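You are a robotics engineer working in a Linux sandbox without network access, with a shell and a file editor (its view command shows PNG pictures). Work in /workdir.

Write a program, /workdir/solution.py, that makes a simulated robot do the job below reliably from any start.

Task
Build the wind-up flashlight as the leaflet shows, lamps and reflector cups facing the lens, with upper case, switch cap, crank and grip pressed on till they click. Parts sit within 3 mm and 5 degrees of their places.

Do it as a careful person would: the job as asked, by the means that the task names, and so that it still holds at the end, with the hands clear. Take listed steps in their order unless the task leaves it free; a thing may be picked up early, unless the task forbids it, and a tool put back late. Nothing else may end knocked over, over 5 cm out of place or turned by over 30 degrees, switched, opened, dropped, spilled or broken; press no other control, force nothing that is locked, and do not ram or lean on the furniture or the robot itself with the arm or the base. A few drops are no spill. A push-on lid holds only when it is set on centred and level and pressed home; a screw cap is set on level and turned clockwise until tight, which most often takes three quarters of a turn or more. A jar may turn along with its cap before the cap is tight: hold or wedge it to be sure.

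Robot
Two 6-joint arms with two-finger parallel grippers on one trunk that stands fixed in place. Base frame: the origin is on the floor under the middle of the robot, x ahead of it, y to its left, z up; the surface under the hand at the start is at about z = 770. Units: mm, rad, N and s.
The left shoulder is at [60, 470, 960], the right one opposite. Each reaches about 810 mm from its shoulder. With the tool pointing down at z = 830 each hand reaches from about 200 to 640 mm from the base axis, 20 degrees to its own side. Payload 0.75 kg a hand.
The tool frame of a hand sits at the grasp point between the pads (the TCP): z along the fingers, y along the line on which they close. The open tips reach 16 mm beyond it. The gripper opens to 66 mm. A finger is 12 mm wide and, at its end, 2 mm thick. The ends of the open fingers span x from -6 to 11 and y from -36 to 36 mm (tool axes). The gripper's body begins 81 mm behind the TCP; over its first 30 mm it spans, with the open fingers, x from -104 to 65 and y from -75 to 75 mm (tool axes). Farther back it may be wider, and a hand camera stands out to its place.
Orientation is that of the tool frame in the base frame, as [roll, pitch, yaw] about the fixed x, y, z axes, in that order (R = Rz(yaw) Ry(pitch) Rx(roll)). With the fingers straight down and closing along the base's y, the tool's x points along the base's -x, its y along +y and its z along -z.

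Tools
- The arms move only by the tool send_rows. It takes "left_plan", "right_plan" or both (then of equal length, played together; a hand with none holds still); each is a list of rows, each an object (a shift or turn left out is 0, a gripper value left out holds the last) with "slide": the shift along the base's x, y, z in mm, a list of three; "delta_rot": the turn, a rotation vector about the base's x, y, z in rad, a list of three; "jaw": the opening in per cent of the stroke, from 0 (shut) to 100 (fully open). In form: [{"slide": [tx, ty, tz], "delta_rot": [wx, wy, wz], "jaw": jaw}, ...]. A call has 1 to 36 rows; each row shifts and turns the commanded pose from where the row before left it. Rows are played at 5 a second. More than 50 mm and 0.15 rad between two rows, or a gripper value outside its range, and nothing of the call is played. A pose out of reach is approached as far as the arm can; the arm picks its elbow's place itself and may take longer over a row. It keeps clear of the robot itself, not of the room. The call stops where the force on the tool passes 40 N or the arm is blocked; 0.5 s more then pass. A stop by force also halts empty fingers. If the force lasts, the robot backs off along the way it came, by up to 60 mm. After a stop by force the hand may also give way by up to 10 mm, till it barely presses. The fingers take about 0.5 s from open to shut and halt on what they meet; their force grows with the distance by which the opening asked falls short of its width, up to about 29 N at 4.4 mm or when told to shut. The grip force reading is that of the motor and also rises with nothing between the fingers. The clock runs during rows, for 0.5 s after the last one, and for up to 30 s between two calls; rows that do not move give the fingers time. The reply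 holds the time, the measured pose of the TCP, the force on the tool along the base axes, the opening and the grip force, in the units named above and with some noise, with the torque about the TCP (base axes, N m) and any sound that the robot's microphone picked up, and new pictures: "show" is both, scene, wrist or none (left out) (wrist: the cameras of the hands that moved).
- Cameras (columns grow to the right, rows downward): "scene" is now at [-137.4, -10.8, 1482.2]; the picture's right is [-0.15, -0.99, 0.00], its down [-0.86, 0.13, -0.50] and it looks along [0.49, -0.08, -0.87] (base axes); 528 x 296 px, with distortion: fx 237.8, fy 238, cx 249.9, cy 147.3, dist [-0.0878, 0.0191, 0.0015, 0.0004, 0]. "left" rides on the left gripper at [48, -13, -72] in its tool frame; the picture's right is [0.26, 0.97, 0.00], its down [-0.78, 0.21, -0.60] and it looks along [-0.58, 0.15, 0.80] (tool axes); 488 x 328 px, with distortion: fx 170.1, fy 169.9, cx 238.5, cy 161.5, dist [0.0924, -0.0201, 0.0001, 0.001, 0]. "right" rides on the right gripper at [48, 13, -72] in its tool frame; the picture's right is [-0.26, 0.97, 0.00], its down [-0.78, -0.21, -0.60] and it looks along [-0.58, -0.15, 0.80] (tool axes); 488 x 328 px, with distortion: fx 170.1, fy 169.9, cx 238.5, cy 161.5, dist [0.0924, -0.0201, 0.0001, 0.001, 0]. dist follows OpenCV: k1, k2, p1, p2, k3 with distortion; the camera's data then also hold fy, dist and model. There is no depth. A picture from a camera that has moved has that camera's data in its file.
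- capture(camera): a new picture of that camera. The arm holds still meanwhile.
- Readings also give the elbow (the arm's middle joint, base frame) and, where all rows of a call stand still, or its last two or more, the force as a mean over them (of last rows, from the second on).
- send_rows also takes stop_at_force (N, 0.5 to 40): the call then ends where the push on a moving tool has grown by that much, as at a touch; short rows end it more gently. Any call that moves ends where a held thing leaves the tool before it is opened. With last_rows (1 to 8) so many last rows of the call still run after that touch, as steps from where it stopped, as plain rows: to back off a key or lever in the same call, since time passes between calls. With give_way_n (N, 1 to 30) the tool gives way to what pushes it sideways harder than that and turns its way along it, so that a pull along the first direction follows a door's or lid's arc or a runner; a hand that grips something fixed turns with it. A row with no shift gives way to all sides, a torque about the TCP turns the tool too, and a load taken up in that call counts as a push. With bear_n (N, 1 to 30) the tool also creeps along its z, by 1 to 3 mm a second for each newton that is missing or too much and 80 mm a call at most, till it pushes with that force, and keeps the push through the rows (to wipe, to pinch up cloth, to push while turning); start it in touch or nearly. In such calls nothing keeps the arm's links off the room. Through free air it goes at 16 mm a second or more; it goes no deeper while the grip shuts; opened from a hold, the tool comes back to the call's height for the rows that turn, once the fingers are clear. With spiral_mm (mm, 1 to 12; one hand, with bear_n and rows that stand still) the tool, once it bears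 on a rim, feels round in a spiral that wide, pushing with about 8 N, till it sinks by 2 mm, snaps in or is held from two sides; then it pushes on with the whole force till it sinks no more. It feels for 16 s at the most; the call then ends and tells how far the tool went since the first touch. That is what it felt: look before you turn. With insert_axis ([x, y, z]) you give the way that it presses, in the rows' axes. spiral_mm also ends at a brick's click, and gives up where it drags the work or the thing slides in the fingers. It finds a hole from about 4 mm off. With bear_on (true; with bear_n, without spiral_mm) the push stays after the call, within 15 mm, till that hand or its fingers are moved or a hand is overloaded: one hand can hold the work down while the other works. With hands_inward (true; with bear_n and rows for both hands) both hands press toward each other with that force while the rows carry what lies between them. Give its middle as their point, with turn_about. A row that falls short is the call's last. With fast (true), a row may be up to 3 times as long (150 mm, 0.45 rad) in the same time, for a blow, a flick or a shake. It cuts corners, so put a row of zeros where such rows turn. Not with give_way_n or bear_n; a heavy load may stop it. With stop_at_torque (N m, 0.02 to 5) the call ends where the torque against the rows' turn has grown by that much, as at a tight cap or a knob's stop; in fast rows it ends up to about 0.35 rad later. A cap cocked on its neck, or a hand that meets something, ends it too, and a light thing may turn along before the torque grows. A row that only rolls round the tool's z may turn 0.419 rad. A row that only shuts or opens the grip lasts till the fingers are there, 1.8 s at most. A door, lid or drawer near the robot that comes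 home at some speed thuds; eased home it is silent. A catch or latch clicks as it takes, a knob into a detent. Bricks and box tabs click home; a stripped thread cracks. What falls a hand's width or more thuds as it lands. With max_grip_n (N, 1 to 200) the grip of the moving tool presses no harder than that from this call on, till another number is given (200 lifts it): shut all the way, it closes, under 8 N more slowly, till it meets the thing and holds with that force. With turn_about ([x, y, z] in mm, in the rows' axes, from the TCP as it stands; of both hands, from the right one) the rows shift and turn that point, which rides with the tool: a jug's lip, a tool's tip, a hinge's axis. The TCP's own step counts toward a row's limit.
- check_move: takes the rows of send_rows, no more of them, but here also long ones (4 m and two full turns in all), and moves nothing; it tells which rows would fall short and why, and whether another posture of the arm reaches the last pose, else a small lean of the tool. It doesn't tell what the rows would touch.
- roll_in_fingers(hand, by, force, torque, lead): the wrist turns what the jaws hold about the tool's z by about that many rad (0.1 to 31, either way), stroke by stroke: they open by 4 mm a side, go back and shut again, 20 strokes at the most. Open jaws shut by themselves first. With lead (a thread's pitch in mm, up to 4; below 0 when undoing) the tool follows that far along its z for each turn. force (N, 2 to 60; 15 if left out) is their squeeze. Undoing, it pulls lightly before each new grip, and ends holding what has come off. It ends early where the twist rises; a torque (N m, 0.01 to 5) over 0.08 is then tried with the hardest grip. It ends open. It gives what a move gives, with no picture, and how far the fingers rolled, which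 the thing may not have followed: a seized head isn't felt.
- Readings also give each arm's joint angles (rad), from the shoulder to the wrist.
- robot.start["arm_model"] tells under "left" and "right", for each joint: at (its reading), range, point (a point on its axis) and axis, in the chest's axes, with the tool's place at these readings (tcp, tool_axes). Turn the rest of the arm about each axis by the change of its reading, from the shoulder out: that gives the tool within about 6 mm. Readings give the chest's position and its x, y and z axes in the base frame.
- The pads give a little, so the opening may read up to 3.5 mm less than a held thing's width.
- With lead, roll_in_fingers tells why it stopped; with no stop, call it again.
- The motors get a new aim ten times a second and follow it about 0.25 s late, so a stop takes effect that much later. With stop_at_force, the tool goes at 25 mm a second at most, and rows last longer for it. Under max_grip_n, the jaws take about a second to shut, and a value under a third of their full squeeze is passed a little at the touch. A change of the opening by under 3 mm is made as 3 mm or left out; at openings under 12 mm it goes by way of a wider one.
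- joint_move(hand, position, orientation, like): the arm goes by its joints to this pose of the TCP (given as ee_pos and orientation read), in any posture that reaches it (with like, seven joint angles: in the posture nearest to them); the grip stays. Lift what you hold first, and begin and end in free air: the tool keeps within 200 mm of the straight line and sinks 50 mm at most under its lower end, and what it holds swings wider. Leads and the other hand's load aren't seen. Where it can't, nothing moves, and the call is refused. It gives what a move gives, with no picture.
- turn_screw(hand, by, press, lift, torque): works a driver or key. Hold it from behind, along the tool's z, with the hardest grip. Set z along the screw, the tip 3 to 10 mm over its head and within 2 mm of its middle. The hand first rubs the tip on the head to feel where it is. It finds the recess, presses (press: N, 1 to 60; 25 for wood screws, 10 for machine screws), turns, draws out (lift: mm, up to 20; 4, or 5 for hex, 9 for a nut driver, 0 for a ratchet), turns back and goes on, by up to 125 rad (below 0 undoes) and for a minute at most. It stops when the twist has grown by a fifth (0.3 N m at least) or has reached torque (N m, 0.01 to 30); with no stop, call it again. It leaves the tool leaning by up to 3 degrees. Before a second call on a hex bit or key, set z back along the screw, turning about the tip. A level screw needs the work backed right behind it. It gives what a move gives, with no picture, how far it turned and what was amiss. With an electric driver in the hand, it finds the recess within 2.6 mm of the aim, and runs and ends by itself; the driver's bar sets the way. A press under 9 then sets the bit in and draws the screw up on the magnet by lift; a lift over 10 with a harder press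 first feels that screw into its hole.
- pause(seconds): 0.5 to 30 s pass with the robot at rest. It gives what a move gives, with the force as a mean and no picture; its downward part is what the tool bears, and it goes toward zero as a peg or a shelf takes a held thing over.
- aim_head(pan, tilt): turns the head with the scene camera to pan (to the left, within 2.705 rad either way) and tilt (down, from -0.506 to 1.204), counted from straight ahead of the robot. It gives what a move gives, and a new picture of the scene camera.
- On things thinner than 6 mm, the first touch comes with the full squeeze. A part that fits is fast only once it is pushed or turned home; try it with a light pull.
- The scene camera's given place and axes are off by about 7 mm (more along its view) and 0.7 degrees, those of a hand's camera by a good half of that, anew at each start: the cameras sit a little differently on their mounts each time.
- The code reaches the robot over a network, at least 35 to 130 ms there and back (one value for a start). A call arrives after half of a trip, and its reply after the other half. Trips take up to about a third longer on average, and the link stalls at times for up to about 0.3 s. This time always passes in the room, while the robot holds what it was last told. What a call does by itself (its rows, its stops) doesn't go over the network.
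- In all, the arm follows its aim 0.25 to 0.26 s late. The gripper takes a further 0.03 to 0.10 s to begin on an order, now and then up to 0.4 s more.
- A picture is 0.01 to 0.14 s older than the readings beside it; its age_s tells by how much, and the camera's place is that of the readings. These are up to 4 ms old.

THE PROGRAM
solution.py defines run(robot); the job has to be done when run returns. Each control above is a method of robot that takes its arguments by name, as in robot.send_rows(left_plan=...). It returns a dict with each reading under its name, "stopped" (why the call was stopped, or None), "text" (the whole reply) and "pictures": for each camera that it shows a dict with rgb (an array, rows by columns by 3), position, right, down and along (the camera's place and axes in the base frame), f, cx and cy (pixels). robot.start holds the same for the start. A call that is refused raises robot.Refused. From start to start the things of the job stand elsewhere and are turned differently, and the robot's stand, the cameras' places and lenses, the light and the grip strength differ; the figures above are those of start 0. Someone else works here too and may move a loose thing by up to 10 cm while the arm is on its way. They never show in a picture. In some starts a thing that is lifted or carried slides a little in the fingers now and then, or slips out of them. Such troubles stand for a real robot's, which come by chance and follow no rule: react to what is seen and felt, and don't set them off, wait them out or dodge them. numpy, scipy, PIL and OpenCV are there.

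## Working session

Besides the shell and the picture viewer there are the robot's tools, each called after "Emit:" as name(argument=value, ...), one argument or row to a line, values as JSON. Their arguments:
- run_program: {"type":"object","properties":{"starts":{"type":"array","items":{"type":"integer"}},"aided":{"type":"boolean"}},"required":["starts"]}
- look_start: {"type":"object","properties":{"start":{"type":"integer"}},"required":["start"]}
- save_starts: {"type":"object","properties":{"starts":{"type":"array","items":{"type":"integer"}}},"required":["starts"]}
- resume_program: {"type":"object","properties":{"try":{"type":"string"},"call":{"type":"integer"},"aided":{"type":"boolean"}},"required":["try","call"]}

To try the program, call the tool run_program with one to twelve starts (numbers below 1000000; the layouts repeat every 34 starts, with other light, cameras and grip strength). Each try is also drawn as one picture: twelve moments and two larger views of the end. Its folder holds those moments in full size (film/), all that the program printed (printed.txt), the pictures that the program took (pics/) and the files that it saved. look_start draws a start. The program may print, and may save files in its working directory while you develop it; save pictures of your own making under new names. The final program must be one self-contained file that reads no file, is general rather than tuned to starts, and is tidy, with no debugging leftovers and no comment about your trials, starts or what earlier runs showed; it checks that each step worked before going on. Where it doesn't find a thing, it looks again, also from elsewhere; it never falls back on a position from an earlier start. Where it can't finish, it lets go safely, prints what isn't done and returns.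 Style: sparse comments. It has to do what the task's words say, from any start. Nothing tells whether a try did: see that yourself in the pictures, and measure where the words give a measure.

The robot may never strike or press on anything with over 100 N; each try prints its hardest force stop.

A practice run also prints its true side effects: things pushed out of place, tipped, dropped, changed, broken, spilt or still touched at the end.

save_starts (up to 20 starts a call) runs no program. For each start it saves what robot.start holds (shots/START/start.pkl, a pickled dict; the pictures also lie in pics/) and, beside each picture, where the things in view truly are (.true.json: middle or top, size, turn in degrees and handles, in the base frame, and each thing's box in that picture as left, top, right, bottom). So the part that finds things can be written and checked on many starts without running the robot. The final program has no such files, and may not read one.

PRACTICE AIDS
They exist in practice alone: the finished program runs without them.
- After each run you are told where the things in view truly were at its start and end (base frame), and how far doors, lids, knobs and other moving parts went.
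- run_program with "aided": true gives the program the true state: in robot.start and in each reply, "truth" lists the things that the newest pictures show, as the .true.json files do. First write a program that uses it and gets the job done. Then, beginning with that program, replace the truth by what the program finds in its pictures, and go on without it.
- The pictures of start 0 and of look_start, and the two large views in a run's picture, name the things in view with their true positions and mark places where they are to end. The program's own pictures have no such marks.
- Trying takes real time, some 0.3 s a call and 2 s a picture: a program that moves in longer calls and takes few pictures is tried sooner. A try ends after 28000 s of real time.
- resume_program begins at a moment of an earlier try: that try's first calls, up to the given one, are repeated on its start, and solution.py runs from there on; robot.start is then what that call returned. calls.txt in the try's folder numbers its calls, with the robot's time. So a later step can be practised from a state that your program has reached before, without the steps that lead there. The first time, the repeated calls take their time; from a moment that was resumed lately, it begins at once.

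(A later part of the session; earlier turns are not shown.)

```bash
cd /workdir; cat src/a_geom.py src/b_shape.py src/c_view.py
```

```text
from contextlib import suppress
from copy import copy, deepcopy
from itertools import islice

import cv2
import numpy as np
from scipy.linalg import block_diag
from scipy.spatial.transform import Rotation

DEG = np.pi / 180
EX, EY, EZ = np.eye(3)


# ---------------------------------------------------------------- geometry

def norm(v):
    return float(np.linalg.norm(v))


def unit(v):
    v = np.asarray(v, float)
    return v / (np.linalg.norm(v, axis=-1, keepdims=True) + 1e-12)


def rot(w):
    return cv2.Rodrigues(np.asarray(w, float))[0]


def rotvec(R):
    return Rotation.from_matrix(R).as_rotvec()


def frame(R=None, p=(0, 0, 0)):
    T = np.eye(4)
    if R is not None:
        T[:3, :3] = R
    T[:3, 3] = p
    return T


def shift(x=0.0, y=0.0, z=0.0):
    return frame(None, (x, y, z))


def turn(w):
    return frame(rot(w))


def inv(T):
    return frame(T[:3, :3].T, -T[:3, :3].T @ T[:3, 3])


def apply(T, X):
    return np.asarray(X, float) @ T[:3, :3].T + T[:3, 3]


def nudge(T, x):
    """T shifted by x[:3] and turned by x[3:] about its own origin, in outer axes."""
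    return frame(rot(x[3:]) @ T[:3, :3], T[:3, 3] + x[:3])


def gap(A, B):
    """The nudge that takes B to A."""
    return np.r_[A[:3, 3] - B[:3, 3], rotvec(A[:3, :3] @ B[:3, :3].T)]


def align(a, b):
    """The shortest rotation that takes direction a to b."""
    a, b = unit(a), unit(b)
    axis = np.cross(a, b)
    if norm(axis) < 1e-9:
        axis = np.cross(a, EX if abs(a[0]) < 0.9 else EY)
    return rot(unit(axis) * np.arccos(np.clip(a @ b, -1, 1)))


def angle(a, b):
    return float(np.arccos(np.clip(unit(a) @ unit(b), -1, 1)))


def heading(T):
    return np.arctan2(T[1, 0], T[0, 0])


def wrap(a):
    return (a + np.pi) % (2 * np.pi) - np.pi


# ---------------------------------------------------------------- solid models

CORNERS = np.array([[x, y, z] for z in (0, 1) for y in (0, 1) for x in (0, 1)])
BLOCK_EDGES = np.array([(i, i + k) for k in (1, 2, 4) for i in range(8) if not i & k])
BLOCK_FACES = np.array([(0, 2, 6, 4), (1, 3, 7, 5), (0, 1, 5, 4), (2, 3, 7, 6), (0, 1, 3, 2), (4, 5, 7, 6)])
(VOID, TABLE, MAT, WOOD, ORANGE, STEEL, BRASS, GREEN, WHITE, YELLOW, RED, CYAN, BLACK, GREY, GLASS,
 HOLE, FINGER, MIRROR) = range(18)


def box(x, y, z, stuff):
    span = np.array([sorted(x), sorted(y), sorted(z)], float)
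    return dict(corners=span[np.arange(3), CORNERS], stuff=stuff)


def rod(radius, z, stuff, at=(0, 0), bore=0.0, axes=None):
    """A cylinder or tube from z[0] to z[1] along the third of axes."""
    axes = np.eye(3) if axes is None else axes
    return dict(radius=radius, bore=bore, half=abs(z[1] - z[0]) / 2, stuff=stuff, axes=axes,
                centre=axes @ [at[0], at[1], (z[0] + z[1]) / 2])


class Shape:
    """A union of six-sided blocks and cylinders that can be ray-cast and gives its edges."""

    def __init__(self, pieces, step=2.0):
        self.pieces = pieces
        blocks = [p for p in pieces if 'corners' in p]
        rods = [p for p in pieces if 'radius' in p]
        self.stuff = np.array([p['stuff'] for p in blocks + rods])
        self.corners = np.array([p['corners'] for p in blocks]).reshape(-1, 8, 3)
        quad = self.corners[:, BLOCK_FACES]
        normal = unit(np.cross(quad[:, :, 2] - quad[:, :, 0], quad[:, :, 3] - quad[:, :, 1]))
        middle = quad.mean(2)
        outward = ((middle - self.corners.mean(1, keepdims=True)) * normal).sum(-1, keepdims=True)
        self.normal = normal * np.sign(outward)
        self.offset = (self.normal * middle).sum(-1)
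        self.radius, self.bore, self.half = (np.array([p[k] for p in rods], float) for k in ('radius', 'bore', 'half'))
        self.centre = np.array([p['centre'] for p in rods]).reshape(-1, 3)
        self.axes = np.array([p['axes'] for p in rods]).reshape(-1, 3, 3)
        self.points, self.tangents = self.fixed_edges(step)

    def fixed_edges(self, step):
        points, tangents = [], []

        def along(length, least):
            n = max(least, int(length / step))
            return (np.arange(n)[:, None] + 0.5) / n

        for a, b in self.corners[:, BLOCK_EDGES].reshape(-1, 2, 3):
            t = along(norm(b - a), 1)
            points.append(a + t * (b - a))
            tangents.append(np.tile(unit(b - a), (len(t), 1)))
        for c, A, r0, r1, h in zip(self.centre, self.axes, self.radius, self.bore, self.half):
            for r, z in [(r, z) for r in (r0, r1) if r for z in (-h, h)]:
                t = 2 * np.pi * along(2 * np.pi * r, 12)
                points.append(c + r * (np.cos(t) * A[:, 0] + np.sin(t) * A[:, 1]) + z * A[:, 2])
                tangents.append(np.cos(t) * A[:, 1] - np.sin(t) * A[:, 0])
        self.runs = [along(2 * h, 1) * 2 - 1 for h in self.half]
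        return np.vstack(points), np.vstack(tangents)

    def edges(self, eye):
        """Points and tangents of the sharp edges, and of the cylinders' outlines as seen from eye."""
        points, tangents = [self.points], [self.tangents]
        for c, A, r, h, t in zip(self.centre, self.axes, self.radius, self.half, self.runs):
            e = (eye - c) @ A
            spread = np.arccos(min(1.0, r / (np.hypot(e[0], e[1]) + 1e-9)))
            for a in np.arctan2(e[1], e[0]) + np.array([spread, -spread]):
                points.append(c + A @ [r * np.cos(a), r * np.sin(a), 0] + t * h * A[:, 2])
                tangents.append(np.tile(A[:, 2], (len(t), 1)))
        return np.vstack(points), np.vstack(tangents)

    def distance(self, X):
        """About how far points are from the shape; below 0 inside it."""
        blocks = (np.einsum('pfi,ni->npf', self.normal, X) - self.offset).max(-1)
        local = np.einsum('npi,pij->npj', X[:, None] - self.centre, self.axes)
        rods = np.maximum(np.hypot(local[..., 0], local[..., 1]) - self.radius, np.abs(local[..., 2]) - self.half)
        return np.c_[blocks, rods].min(1)

    def cast(self, eye, rays):
        """For each ray: the parameter of its first hit (inf for none), the normal and the stuff there."""
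        n = len(rays)
        every = np.arange(n)
        reach, normal, stuff = np.full(n, np.inf), np.zeros((n, 3)), np.zeros(n, int)
        if len(self.corners):
            slope = (self.normal.transpose(1, 0, 2) @ rays.T).astype(np.float32)
            t = (self.offset - self.normal @ eye).T[..., None].astype(np.float32) / (slope + 1e-12)
            entries = np.where(slope < 0, t, -1e9)
            enter, leave = entries.max(0), np.where(slope < 0, 1e9, t).min(0)
            enter[(enter > leave) | (enter < 0)] = np.inf
            k = enter.argmin(0)
            reach, stuff = enter[k, every].astype(float), self.stuff[k]
            normal = self.normal[k, entries[:, k, every].argmax(0)]
        if len(self.radius):
            o = np.einsum('pi,pij->jp', eye - self.centre, self.axes)[..., None]
            d = self.axes.transpose(2, 0, 1) @ rays.T + 1e-12
            a = d[0] ** 2 + d[1] ** 2
            mid = -(o[0] * d[0] + o[1] * d[1]) / a
            rest = mid ** 2 - (o[0] ** 2 + o[1] ** 2) / a
            outer, inner = (np.sqrt(np.maximum(rest + r[:, None] ** 2 / a, 0)) for r in (self.radius, self.bore))
            level, thick = -o[2] / d[2], self.half[:, None] / np.abs(d[2])
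            enter, leave = np.maximum(mid - outer, level - thick), np.minimum(mid + outer, level + thick)
            hollow = np.abs(enter - mid) < inner
            enter = np.where(hollow, mid + inner, enter)
            enter[(enter >= leave) | (enter < 0)] = np.inf
            k = enter.argmin(0)
            i = every[enter[k, every] < reach]
            k = k[i]
            reach[i], stuff[i] = enter[k, i], self.stuff[len(self.corners) + k]
            local = (o[:, k, 0] + reach[i] * d[:, k, i]).T
            flat = reach[i] == (level - thick)[k, i]
            local = unit(np.where(flat[:, None], local * EZ, local * [1, 1, 0]))
            normal[i] = np.einsum('nij,nj->ni', self.axes[k], local * np.where(hollow[k, i], -1, 1)[:, None])
        return reach, normal, np.where(np.isfinite(reach), stuff, VOID)


def cast(bodies, rays):
    """First hits of rays from the origin on (shape, pose) pairs: depth, normal, stuff, index of the body."""
    n = len(rays)
    depth, normal, stuff, owner = np.full(n, 1e6), np.zeros((n, 3)), np.zeros(n, int), np.full(n, -1)
    for k, (shape, T) in enumerate(bodies):
        t, nrm, st = shape.cast(inv(T)[:3, 3], rays @ T[:3, :3])
        hit = t < depth
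        depth[hit], normal[hit], stuff[hit], owner[hit] = t[hit], nrm[hit] @ T[:3, :3].T, st[hit], k
    return depth, normal, stuff, owner


# ---------------------------------------------------------------- pictures and model fitting

# For each stuff: its two log colour ratios, their spread, and its range of log brightness against the mat's.
LOOKS = {TABLE: (0.07, -0.14, 0.06, -2.2, -0.1), MAT: (-0.22, 0.14, 0.055, -1.4, 0.3), WOOD: (0.2, -0.43, 0.08, -1.5, 0.5),
         ORANGE: (0.58, -0.85, 0.13, -1.5, 0.5), STEEL: (-0.03, 0.0, 0.16, -2.0, 0.7), BRASS: (0.18, -0.65, 0.15, -1.7, 0.5),
         GREEN: (-0.56, -0.48, 0.12, -1.8, 0.3), WHITE: (0.02, -0.08, 0.08, -0.7, 0.8), YELLOW: (0.1, -0.95, 0.15, -1.2, 0.6),
         RED: (0.92, -0.15, 0.12, -1.5, 0.4), CYAN: (-0.7, 0.2, 0.1, -1.3, 0.6), BLACK: (0.0, -0.03, 0.06, -2.6, 0.0),
         GREY: (0.01, -0.04, 0.06, -1.0, 0.7), GLASS: (-0.1, 0.02, 0.12, -0.9, 0.5), HOLE: (0.0, 0.0, 0.3, -3.0, 0.3),
         FINGER: (0.03, -0.09, 0.07, -2.6, -0.5), MIRROR: (-0.08, 0.0, 0.3, -2.5, 0.8)}
MAT_TONE = np.array([5.15, *LOOKS[MAT][:2]])


def tone(rgb):
    """Log brightness and two log colour ratios; shadows change only the first."""
    rgb = np.asarray(rgb, np.float32) + 12
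    v = np.log(rgb)
    return np.stack([np.log((rgb[..., 0] + rgb[..., 1] + rgb[..., 2]) / 3), v[..., 0] - v[..., 1], v[..., 2] - v[..., 1]], -1)


def likeness(tones, stuff):
    """From 0 to 1: how well tones suit a stuff, in any shade and somewhat paler or deeper."""
    u, v, width, dark, bright = LOOKS[stuff]
    light = tones[..., 0] - float(MAT_TONE[0])
    depth = np.clip((tones[..., 1] * u + tones[..., 2] * v) / (u * u + v * v + 1e-6), 0.6, 1.35)
    off = ((tones[..., 1] - depth * u) ** 2 + (tones[..., 2] - depth * v) ** 2) / width ** 2
    return np.exp(-0.5 * (off + ((light - np.clip(light, dark, bright)) / 0.2) ** 2))


def white_balance(picture):
    """Gains that bring the blue mat, which must be in the picture, to its usual colour."""
    tones = tone(cv2.blur(np.asarray(picture['rgb']), (3, 3)))
    blue = tones[(tones[..., 2] - tones[..., 1] > 0.16) & (tones[..., 1] < -0.08) & (tones[..., 2] > -0.08)]
    if len(blue) < 500:
        return None
    lit = blue[blue[:, 0] >= np.median(blue[:, 0])]
    off = MAT_TONE - np.median(lit, 0)
    return np.exp(1.08 * (np.array([off[1], 0, off[2]]) + off[0] - (off[1] + off[2]) / 3))


class View:
    """A picture without lens distortion. pose: the camera in the room; bodies: what rides with it."""
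    ZOOM = 2
    maps = {}

    def __init__(self, picture, gains=1.0):
        rgb = np.asarray(picture['rgb'], np.uint8)
        self.h, self.w = rgb.shape[:2]
        self.f = float(picture['f'])
        self.c = np.array([picture['cx'], picture['cy']]) - 0.5
        key = (self.f, *self.c, self.h, self.w)
        if key not in self.maps:
            K = np.array([[self.f, 0, self.c[0]], [0, picture.get('fy', self.f), self.c[1]], [0, 0, 1]])
            ideal = np.array([[self.f, 0, self.c[0]], [0, self.f, self.c[1]], [0, 0, 1 / self.ZOOM]]) * self.ZOOM
            mx, my = cv2.initUndistortRectifyMap(K, np.array(picture.get('dist', np.zeros(5)), float), None, ideal,
                                                 (self.w * self.ZOOM, self.h * self.ZOOM), cv2.CV_32FC1)
            inside = (mx > 1) & (mx < self.w - 2) & (my > 1) & (my < self.h - 2)
            self.maps[key] = mx, my, inside[::self.ZOOM, ::self.ZOOM]
        mx, my, self.inside = self.maps[key]
        self.fine = cv2.remap(rgb, mx, my, cv2.INTER_CUBIC, borderMode=cv2.BORDER_REPLICATE)
        self.gains = np.float32(gains)
        self.tones = tone(self.fine[::self.ZOOM, ::self.ZOOM] * self.gains)
        self.likenesses, self.slopes = {}, None
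        axes = Rotation.from_matrix(np.array([picture[k] for k in ('right', 'down', 'along')]).T).as_matrix()
        self.pose = frame(axes, picture['position'])
        self.bodies = []

    def pixel(self, P):
        return P[..., :2] / np.maximum(P[..., 2:], 1e-3) * self.f + self.c

    def see(self, X):
        return self.pixel(apply(inv(self.pose), X))

    def rays(self, uv):
        uv = np.asarray(uv, float)
        return np.concatenate([(uv - self.c) / self.f, np.ones(uv.shape[:-1] + (1,))], -1)

    def on_plane(self, uv, z):
        d = self.rays(uv) @ self.pose[:3, :3].T
        return self.pose[:3, 3] + d * (z - self.pose[2, 3]) / np.minimum(d[..., 2:], -1e-3)

    def shows(self, uv):
        i = np.clip(np.rint(uv), 0, [self.w - 1, self.h - 1]).astype(int)
        return self.inside[i[..., 1], i[..., 0]] & (np.abs(i - uv).max(-1) < 1)

    def sample(self, uv):
        m = (np.asarray(uv) * self.ZOOM).astype(np.float32)
        return cv2.remap(self.fine, m, None, cv2.INTER_LINEAR, borderMode=cv2.BORDER_REPLICATE) * self.gains

    def like(self, stuff):
        if stuff not in self.likenesses:
            tones = cv2.GaussianBlur(self.tones, (3, 3), 0.6)
            glare = np.clip((self.fine[::self.ZOOM, ::self.ZOOM, :2].min(-1) - 215.0) / 30, 0, 0.9) * (stuff in (YELLOW, WHITE))
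            self.likenesses[stuff] = np.maximum(likeness(tones, stuff), glare).astype(np.float16)
        return self.likenesses[stuff]

    def suits(self, stuff, uv):
        """The likeness at pixels uv, each row of them to its own stuff."""
        x, y = (np.clip(np.rint(uv[..., k]), 0, n - 1).astype(int) for k, n in enumerate((self.w, self.h)))
        result = np.ones(x.shape, np.float32)
        for s in set(stuff) - {VOID}:
            result[stuff == s] = self.like(s)[y[stuff == s], x[stuff == s]]
        return result


class Outline:
    """The edge points of a shape at pose T that a view shows, with the stuff on their two sides."""

    def __init__(self, view, shape, T, others=()):
        to_cam = inv(view.pose)
        C = to_cam @ T
        X, tangent = shape.edges(inv(C)[:3, 3])
        P = apply(C, X)
        index = np.flatnonzero((P[:, 2] > 20) & view.shows(view.pixel(P)))
        P, tangent = P[index], tangent[index] @ C[:3, :3].T
        uv = view.pixel(P)
        run = tangent[:, :2] - P[:, :2] / P[:, 2:] * tangent[:, 2:]
        normal = unit(run) @ [[0, 1], [-1, 0]]
        bodies = [(shape, C)] + [(s, to_cam @ S) for s, S in others] + view.bodies
        sides = np.array([-0.12, 0.12])[:, None, None] * normal + uv
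        depth, facing, stuff, owner = (a.reshape((2, len(uv)) + a.shape[1:])
                                       for a in cast(bodies, view.rays(sides.reshape(-1, 2))))
        on = (np.abs(depth - P[:, 2]) < 0.018 * P[:, 2]) & (owner == 0)
        step = np.abs(depth[0] - depth[1]) > 0.02 * P[:, 2]
        real = (stuff[0] != stuff[1]) | step | ((facing[0] * facing[1]).sum(-1) < 0.7)
        keep = on.any(0) & real & (depth.min(0) > 0.982 * P[:, 2]) & (np.linalg.norm(run, axis=1) > 0.25)
        flip = ~on[0]
        normal[flip] *= -1
        stuff = np.where(flip, stuff[::-1], stuff)
        self.view = view
        self.index, self.uv, self.normal = index[keep], uv[keep], normal[keep]
        self.X = X[self.index]
        self.inner, self.outer = stuff[:, keep]
        self.border = self.inner != self.outer
        self.length = (np.linalg.norm(run, axis=1) * view.f / P[:, 2])[keep]
        if view.bodies and len(self.uv):
            near = self.uv + np.array([-2.0, 2.0])[:, None, None] * self.normal
            depth, _, stuff, _ = cast(view.bodies, view.rays(near.reshape(-1, 2)))
            hidden = (stuff == FINGER).reshape(2, -1) & (depth.reshape(2, -1) < P[keep, 2] + 3)
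            self.only(~hidden.any(0) | (self.inner == FINGER))

    def only(self, keep):
        for k in ('index', 'uv', 'normal', 'X', 'inner', 'outer', 'border', 'length'):
            setattr(self, k, getattr(self, k)[keep])
        return self

    def agreement(self, uv):
        """How well the colours beside places uv (a row for each point) suit the point's two sides."""
        out = 1.5 * self.normal[:, None]
        inner, outer = self.view.suits(self.inner, uv - out), self.view.suits(self.outer, uv + out)
        return (0.2 + 0.8 * inner) * (0.35 + 0.65 * outer)

    def search(self, uv, reach):
        """Where the picture's edges lie along the normals from uv: offsets, and strengths from 0 to 1."""
        t = np.arange(-reach - 2, reach + 2.01, 0.5)
        line = uv[:, None] + t[:, None] * self.normal[:, None]
        aside = (self.normal @ [[0, 1], [-1, 0]])[:, None] * 0.9
        rgb = sum(self.view.sample(line + s * aside) for s in (-1, 0, 1)) / 3
        change = tone(rgb)
        change = change[:, 3:] - change[:, :-3]
        colour = np.where(self.border, 2.5, 1.0)[:, None]
        power = np.sqrt(change[..., 0] ** 2 + colour ** 2 * (change[..., 1:] ** 2).sum(-1))
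        sharp = np.linalg.norm(rgb[:, 3:] - rgb[:, :-3], axis=-1)
        t = (t[3:] + t[:-3])[1:-1] / 2
        mid = sharp[:, 1:-1]
        peak = (mid >= sharp[:, :-2]) & (mid > sharp[:, 2:])
        power = np.maximum(power[:, 1:-1], np.maximum(power[:, 2:], power[:, :-2]))
        strength = np.where(peak, power ** 2 / (power ** 2 + 0.15 ** 2), 0)
        strength = strength * self.agreement(uv[:, None] + t[:, None] * self.normal[:, None])
        merit = strength * np.sqrt(power) * np.exp(-0.5 * (t / (0.6 * reach + 0.3)) ** 2)
        k = merit.argmax(1)
        i = np.arange(len(k))
        a, b, c = sharp[i, k], sharp[i, k + 1], sharp[i, k + 2]
        return t[k] + 0.25 * np.clip((c - a) / (2 * b - a - c + 1e-6), -1, 1), strength[i, k]


def spread(shift_mm, turn_deg, axes=None):
    """The information matrix of a pose that is known to these sigmas, along the given axes."""
    sigma = np.r_[np.ones(3) * shift_mm, np.ones(3) * turn_deg * DEG]
    A = np.kron(np.eye(2), np.eye(3) if axes is None else axes)
    return A @ np.diag(sigma ** -2.0) @ A.T


def about(info, point):
    """Information on a pose about a point, told about an origin from which the point lies so."""
    lever = np.eye(6)
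    lever[:3, 3:] = np.cross(np.eye(3), point).T
    return lever.T @ info @ lever


def edge_rows(outline, T):
    """Pixel places of an outline's points for the pose T, and their change along the normals with a nudge."""
    view = outline.view
    W = apply(T, outline.X)
    P = apply(inv(view.pose), W)
    n = outline.normal
    g = np.c_[n, -(n * P[:, :2]).sum(1) / P[:, 2]] * view.f / P[:, 2:] @ view.pose[:3, :3].T
    return view.pixel(P), np.c_[g, np.cross(W - T[:3, 3], g)]


class Fit:
    """Refines the pose of a shape so that its edges lie on those in the views, where bright things bloom a little."""

    def __init__(self, views, shape, T, info, others=(), reaches=(5, 3, 2, 1.5), prior=None, trust=0.3, bloom=0.4):
        prior = T if prior is None else prior
        self.info, self.score, self.support, self.count = info, 0.0, 0.0, 0
        drawn, outlines = None, []
        for reach in reaches:
            if drawn is None or norm(gap(T, drawn) * [1, 1, 1, 25, 25, 25]) > 1.0:
                drawn = T
                outlines = [o for o in (Outline(v, shape, T, others) for v in views) if len(o.uv) > 3]
            if not outlines:
                break
            rows, offsets, strengths = [], [], []
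            for o in outlines:
                uv, J = edge_rows(o, T)
                offset, strength = o.search(uv, reach)
                rows.append(J)
                offsets.append(offset)
                strengths.append(strength)
            J, offset, strength = np.vstack(rows), np.concatenate(offsets), np.concatenate(strengths)
            worth = np.concatenate([np.where(o.border, 1.0, 0.4) * np.minimum(o.length, 1.5) for o in outlines])
            J = np.c_[J, np.concatenate([o.border for o in outlines])]
            known = block_diag(info, bloom ** -2.0)
            x, away = np.zeros(7), np.r_[gap(T, prior), 0]
            for width in np.array([1.0, 0.6, 0.4, 0.3, 0.25]) * reach:
                w = trust * worth * strength / (1 + ((offset - J @ x) / width) ** 2) ** 2 / (0.35 + 0.25 * reach) ** 2
                H = known + J.T @ (w[:, None] * J)
                x = np.linalg.solve(H, J.T @ (w * offset) - known @ away)
            self.info, self.bloom = H[:6, :6] - np.outer(H[6, :6], H[6, :6]) / H[6, 6], x[6]
            T = nudge(T, x[:6])
            self.miss = offset - J @ x
            self.hits = strength * np.exp(-0.5 * (self.miss / 0.6) ** 2)
            self.count, self.score = float(worth.sum()), float(worth @ self.hits / worth.sum())
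        if self.count and outlines:
            sides = np.concatenate([8 * k + 4 * (o.outer == HOLE) + 4 * (o.inner == HOLE) * (o.outer != HOLE) + (o.normal > 0) @ [1, 2] for k, o in enumerate(outlines)])
            weight = np.bincount(sides, worth)
            rates = (np.bincount(sides, worth * self.hits) + 0.5 * self.score + 1e-6) / (weight + 0.5)
            self.support = float(np.exp(np.average(np.log(rates), weights=np.sqrt(weight))))
        self.T, self.outlines = T, outlines
        self.sigma = np.sqrt(np.diag(np.linalg.inv(self.info)))


def slide(outline, radius, step=1.5, count=1):
    """The best shifts of an outline across its picture, as (score, shift in pixels)."""
    view = outline.view
    if view.slopes is None:
        t = cv2.GaussianBlur(view.tones, (0, 0), 0.8) * np.float32([1, 2.5, 2.5])
        gx, gy = (cv2.Sobel(t, -1, 1 - k, k, scale=0.25) for k in (0, 1))
        xx, xy, yy = ((a * b).sum(-1) for a, b in ((gx, gx), (gx, gy), (gy, gy)))
        turns = [(np.float32(np.cos(a)), np.float32(np.sin(a))) for a in np.arange(8) * np.pi / 8]
        power = np.sqrt(np.abs([xx * c * c + 2 * xy * c * s + yy * s * s for c, s in turns]))
        power = np.maximum(power - 0.5 * np.roll(power, 4, 0), 0)
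        view.slopes = (power / (power + 0.15) * view.inside).astype(np.float16)
    outline = copy(outline).only(np.linspace(0, len(outline.uv) - 1, min(len(outline.uv), 150)).astype(int))
    bins = np.rint(np.arctan2(outline.normal[:, 1], outline.normal[:, 0]) * 8 / np.pi).astype(int) % 8
    t = np.arange(-radius, radius + 0.01, step)
    uv = (outline.uv[:, None] + np.stack(np.meshgrid(t, t), -1).reshape(-1, 2)).astype(np.float32)
    x, y = (np.clip(np.rint(uv[..., k]), 0, n - 1).astype(int) for k, n in enumerate((view.w, view.h)))
    worth = np.where(outline.border, 1.0, 0.3)
    score = (worth / worth.sum()) @ (view.slopes[bins[:, None], y, x] * outline.agreement(uv))
    score = score.reshape(len(t), len(t)).astype(np.float32)
    peaks = np.argwhere(score >= cv2.dilate(score, np.ones((3, 3))))
    best = sorted(peaks, key=lambda p: -score[p[0], p[1]])[:count]
    return [(float(score[i, j]), np.array([t[j], t[i]])) for i, j in best]


def hunt(views, shape, T, info, others=(), tries=1, prior=None):
    """A fit from a rough pose: it starts from several likely poses, each slid to where it suits a view best."""
    doubt = np.linalg.inv(info)
    draws = np.random.default_rng(0).multivariate_normal(np.zeros(6), doubt, tries)
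    draws[0] = 0
    starts = []
    for k, x in enumerate(draws):
        S = nudge(T, x)
        outline = Outline(views[k % len(views)], shape, S, others)
        if len(outline.uv) < 8:
            continue
        middle = apply(S, outline.X.mean(0))
        to_cam = inv(outline.view.pose)
        P = apply(to_cam, middle)
        H = np.c_[np.eye(2), -P[:2] / P[2]] * outline.view.f / P[2] @ to_cam[:3, :3]
        H = H @ np.c_[np.eye(3), np.cross(np.eye(3), middle - S[:3, 3]).T]
        blur = H @ doubt @ H.T
        radius = np.clip(3 * np.sqrt(np.linalg.eigvalsh(blur)[-1]), 3, 60)
        centre = -H @ x
        outline.uv = outline.uv + centre
        score, d = slide(outline, radius, max(1.5, radius / 16))[0]
        starts.append((score, nudge(S, doubt @ H.T @ np.linalg.solve(blur, d + centre))))
    starts = [S for _, S in sorted(starts, key=lambda s: -s[0])[:(tries + 3) // 4]] or [T]
    fits = [Fit(views, shape, S, info, others, (6, 4, 3, 2, 1.5), T if prior is None else prior) for S in starts]
    return max(fits, key=lambda f: f.score)
```

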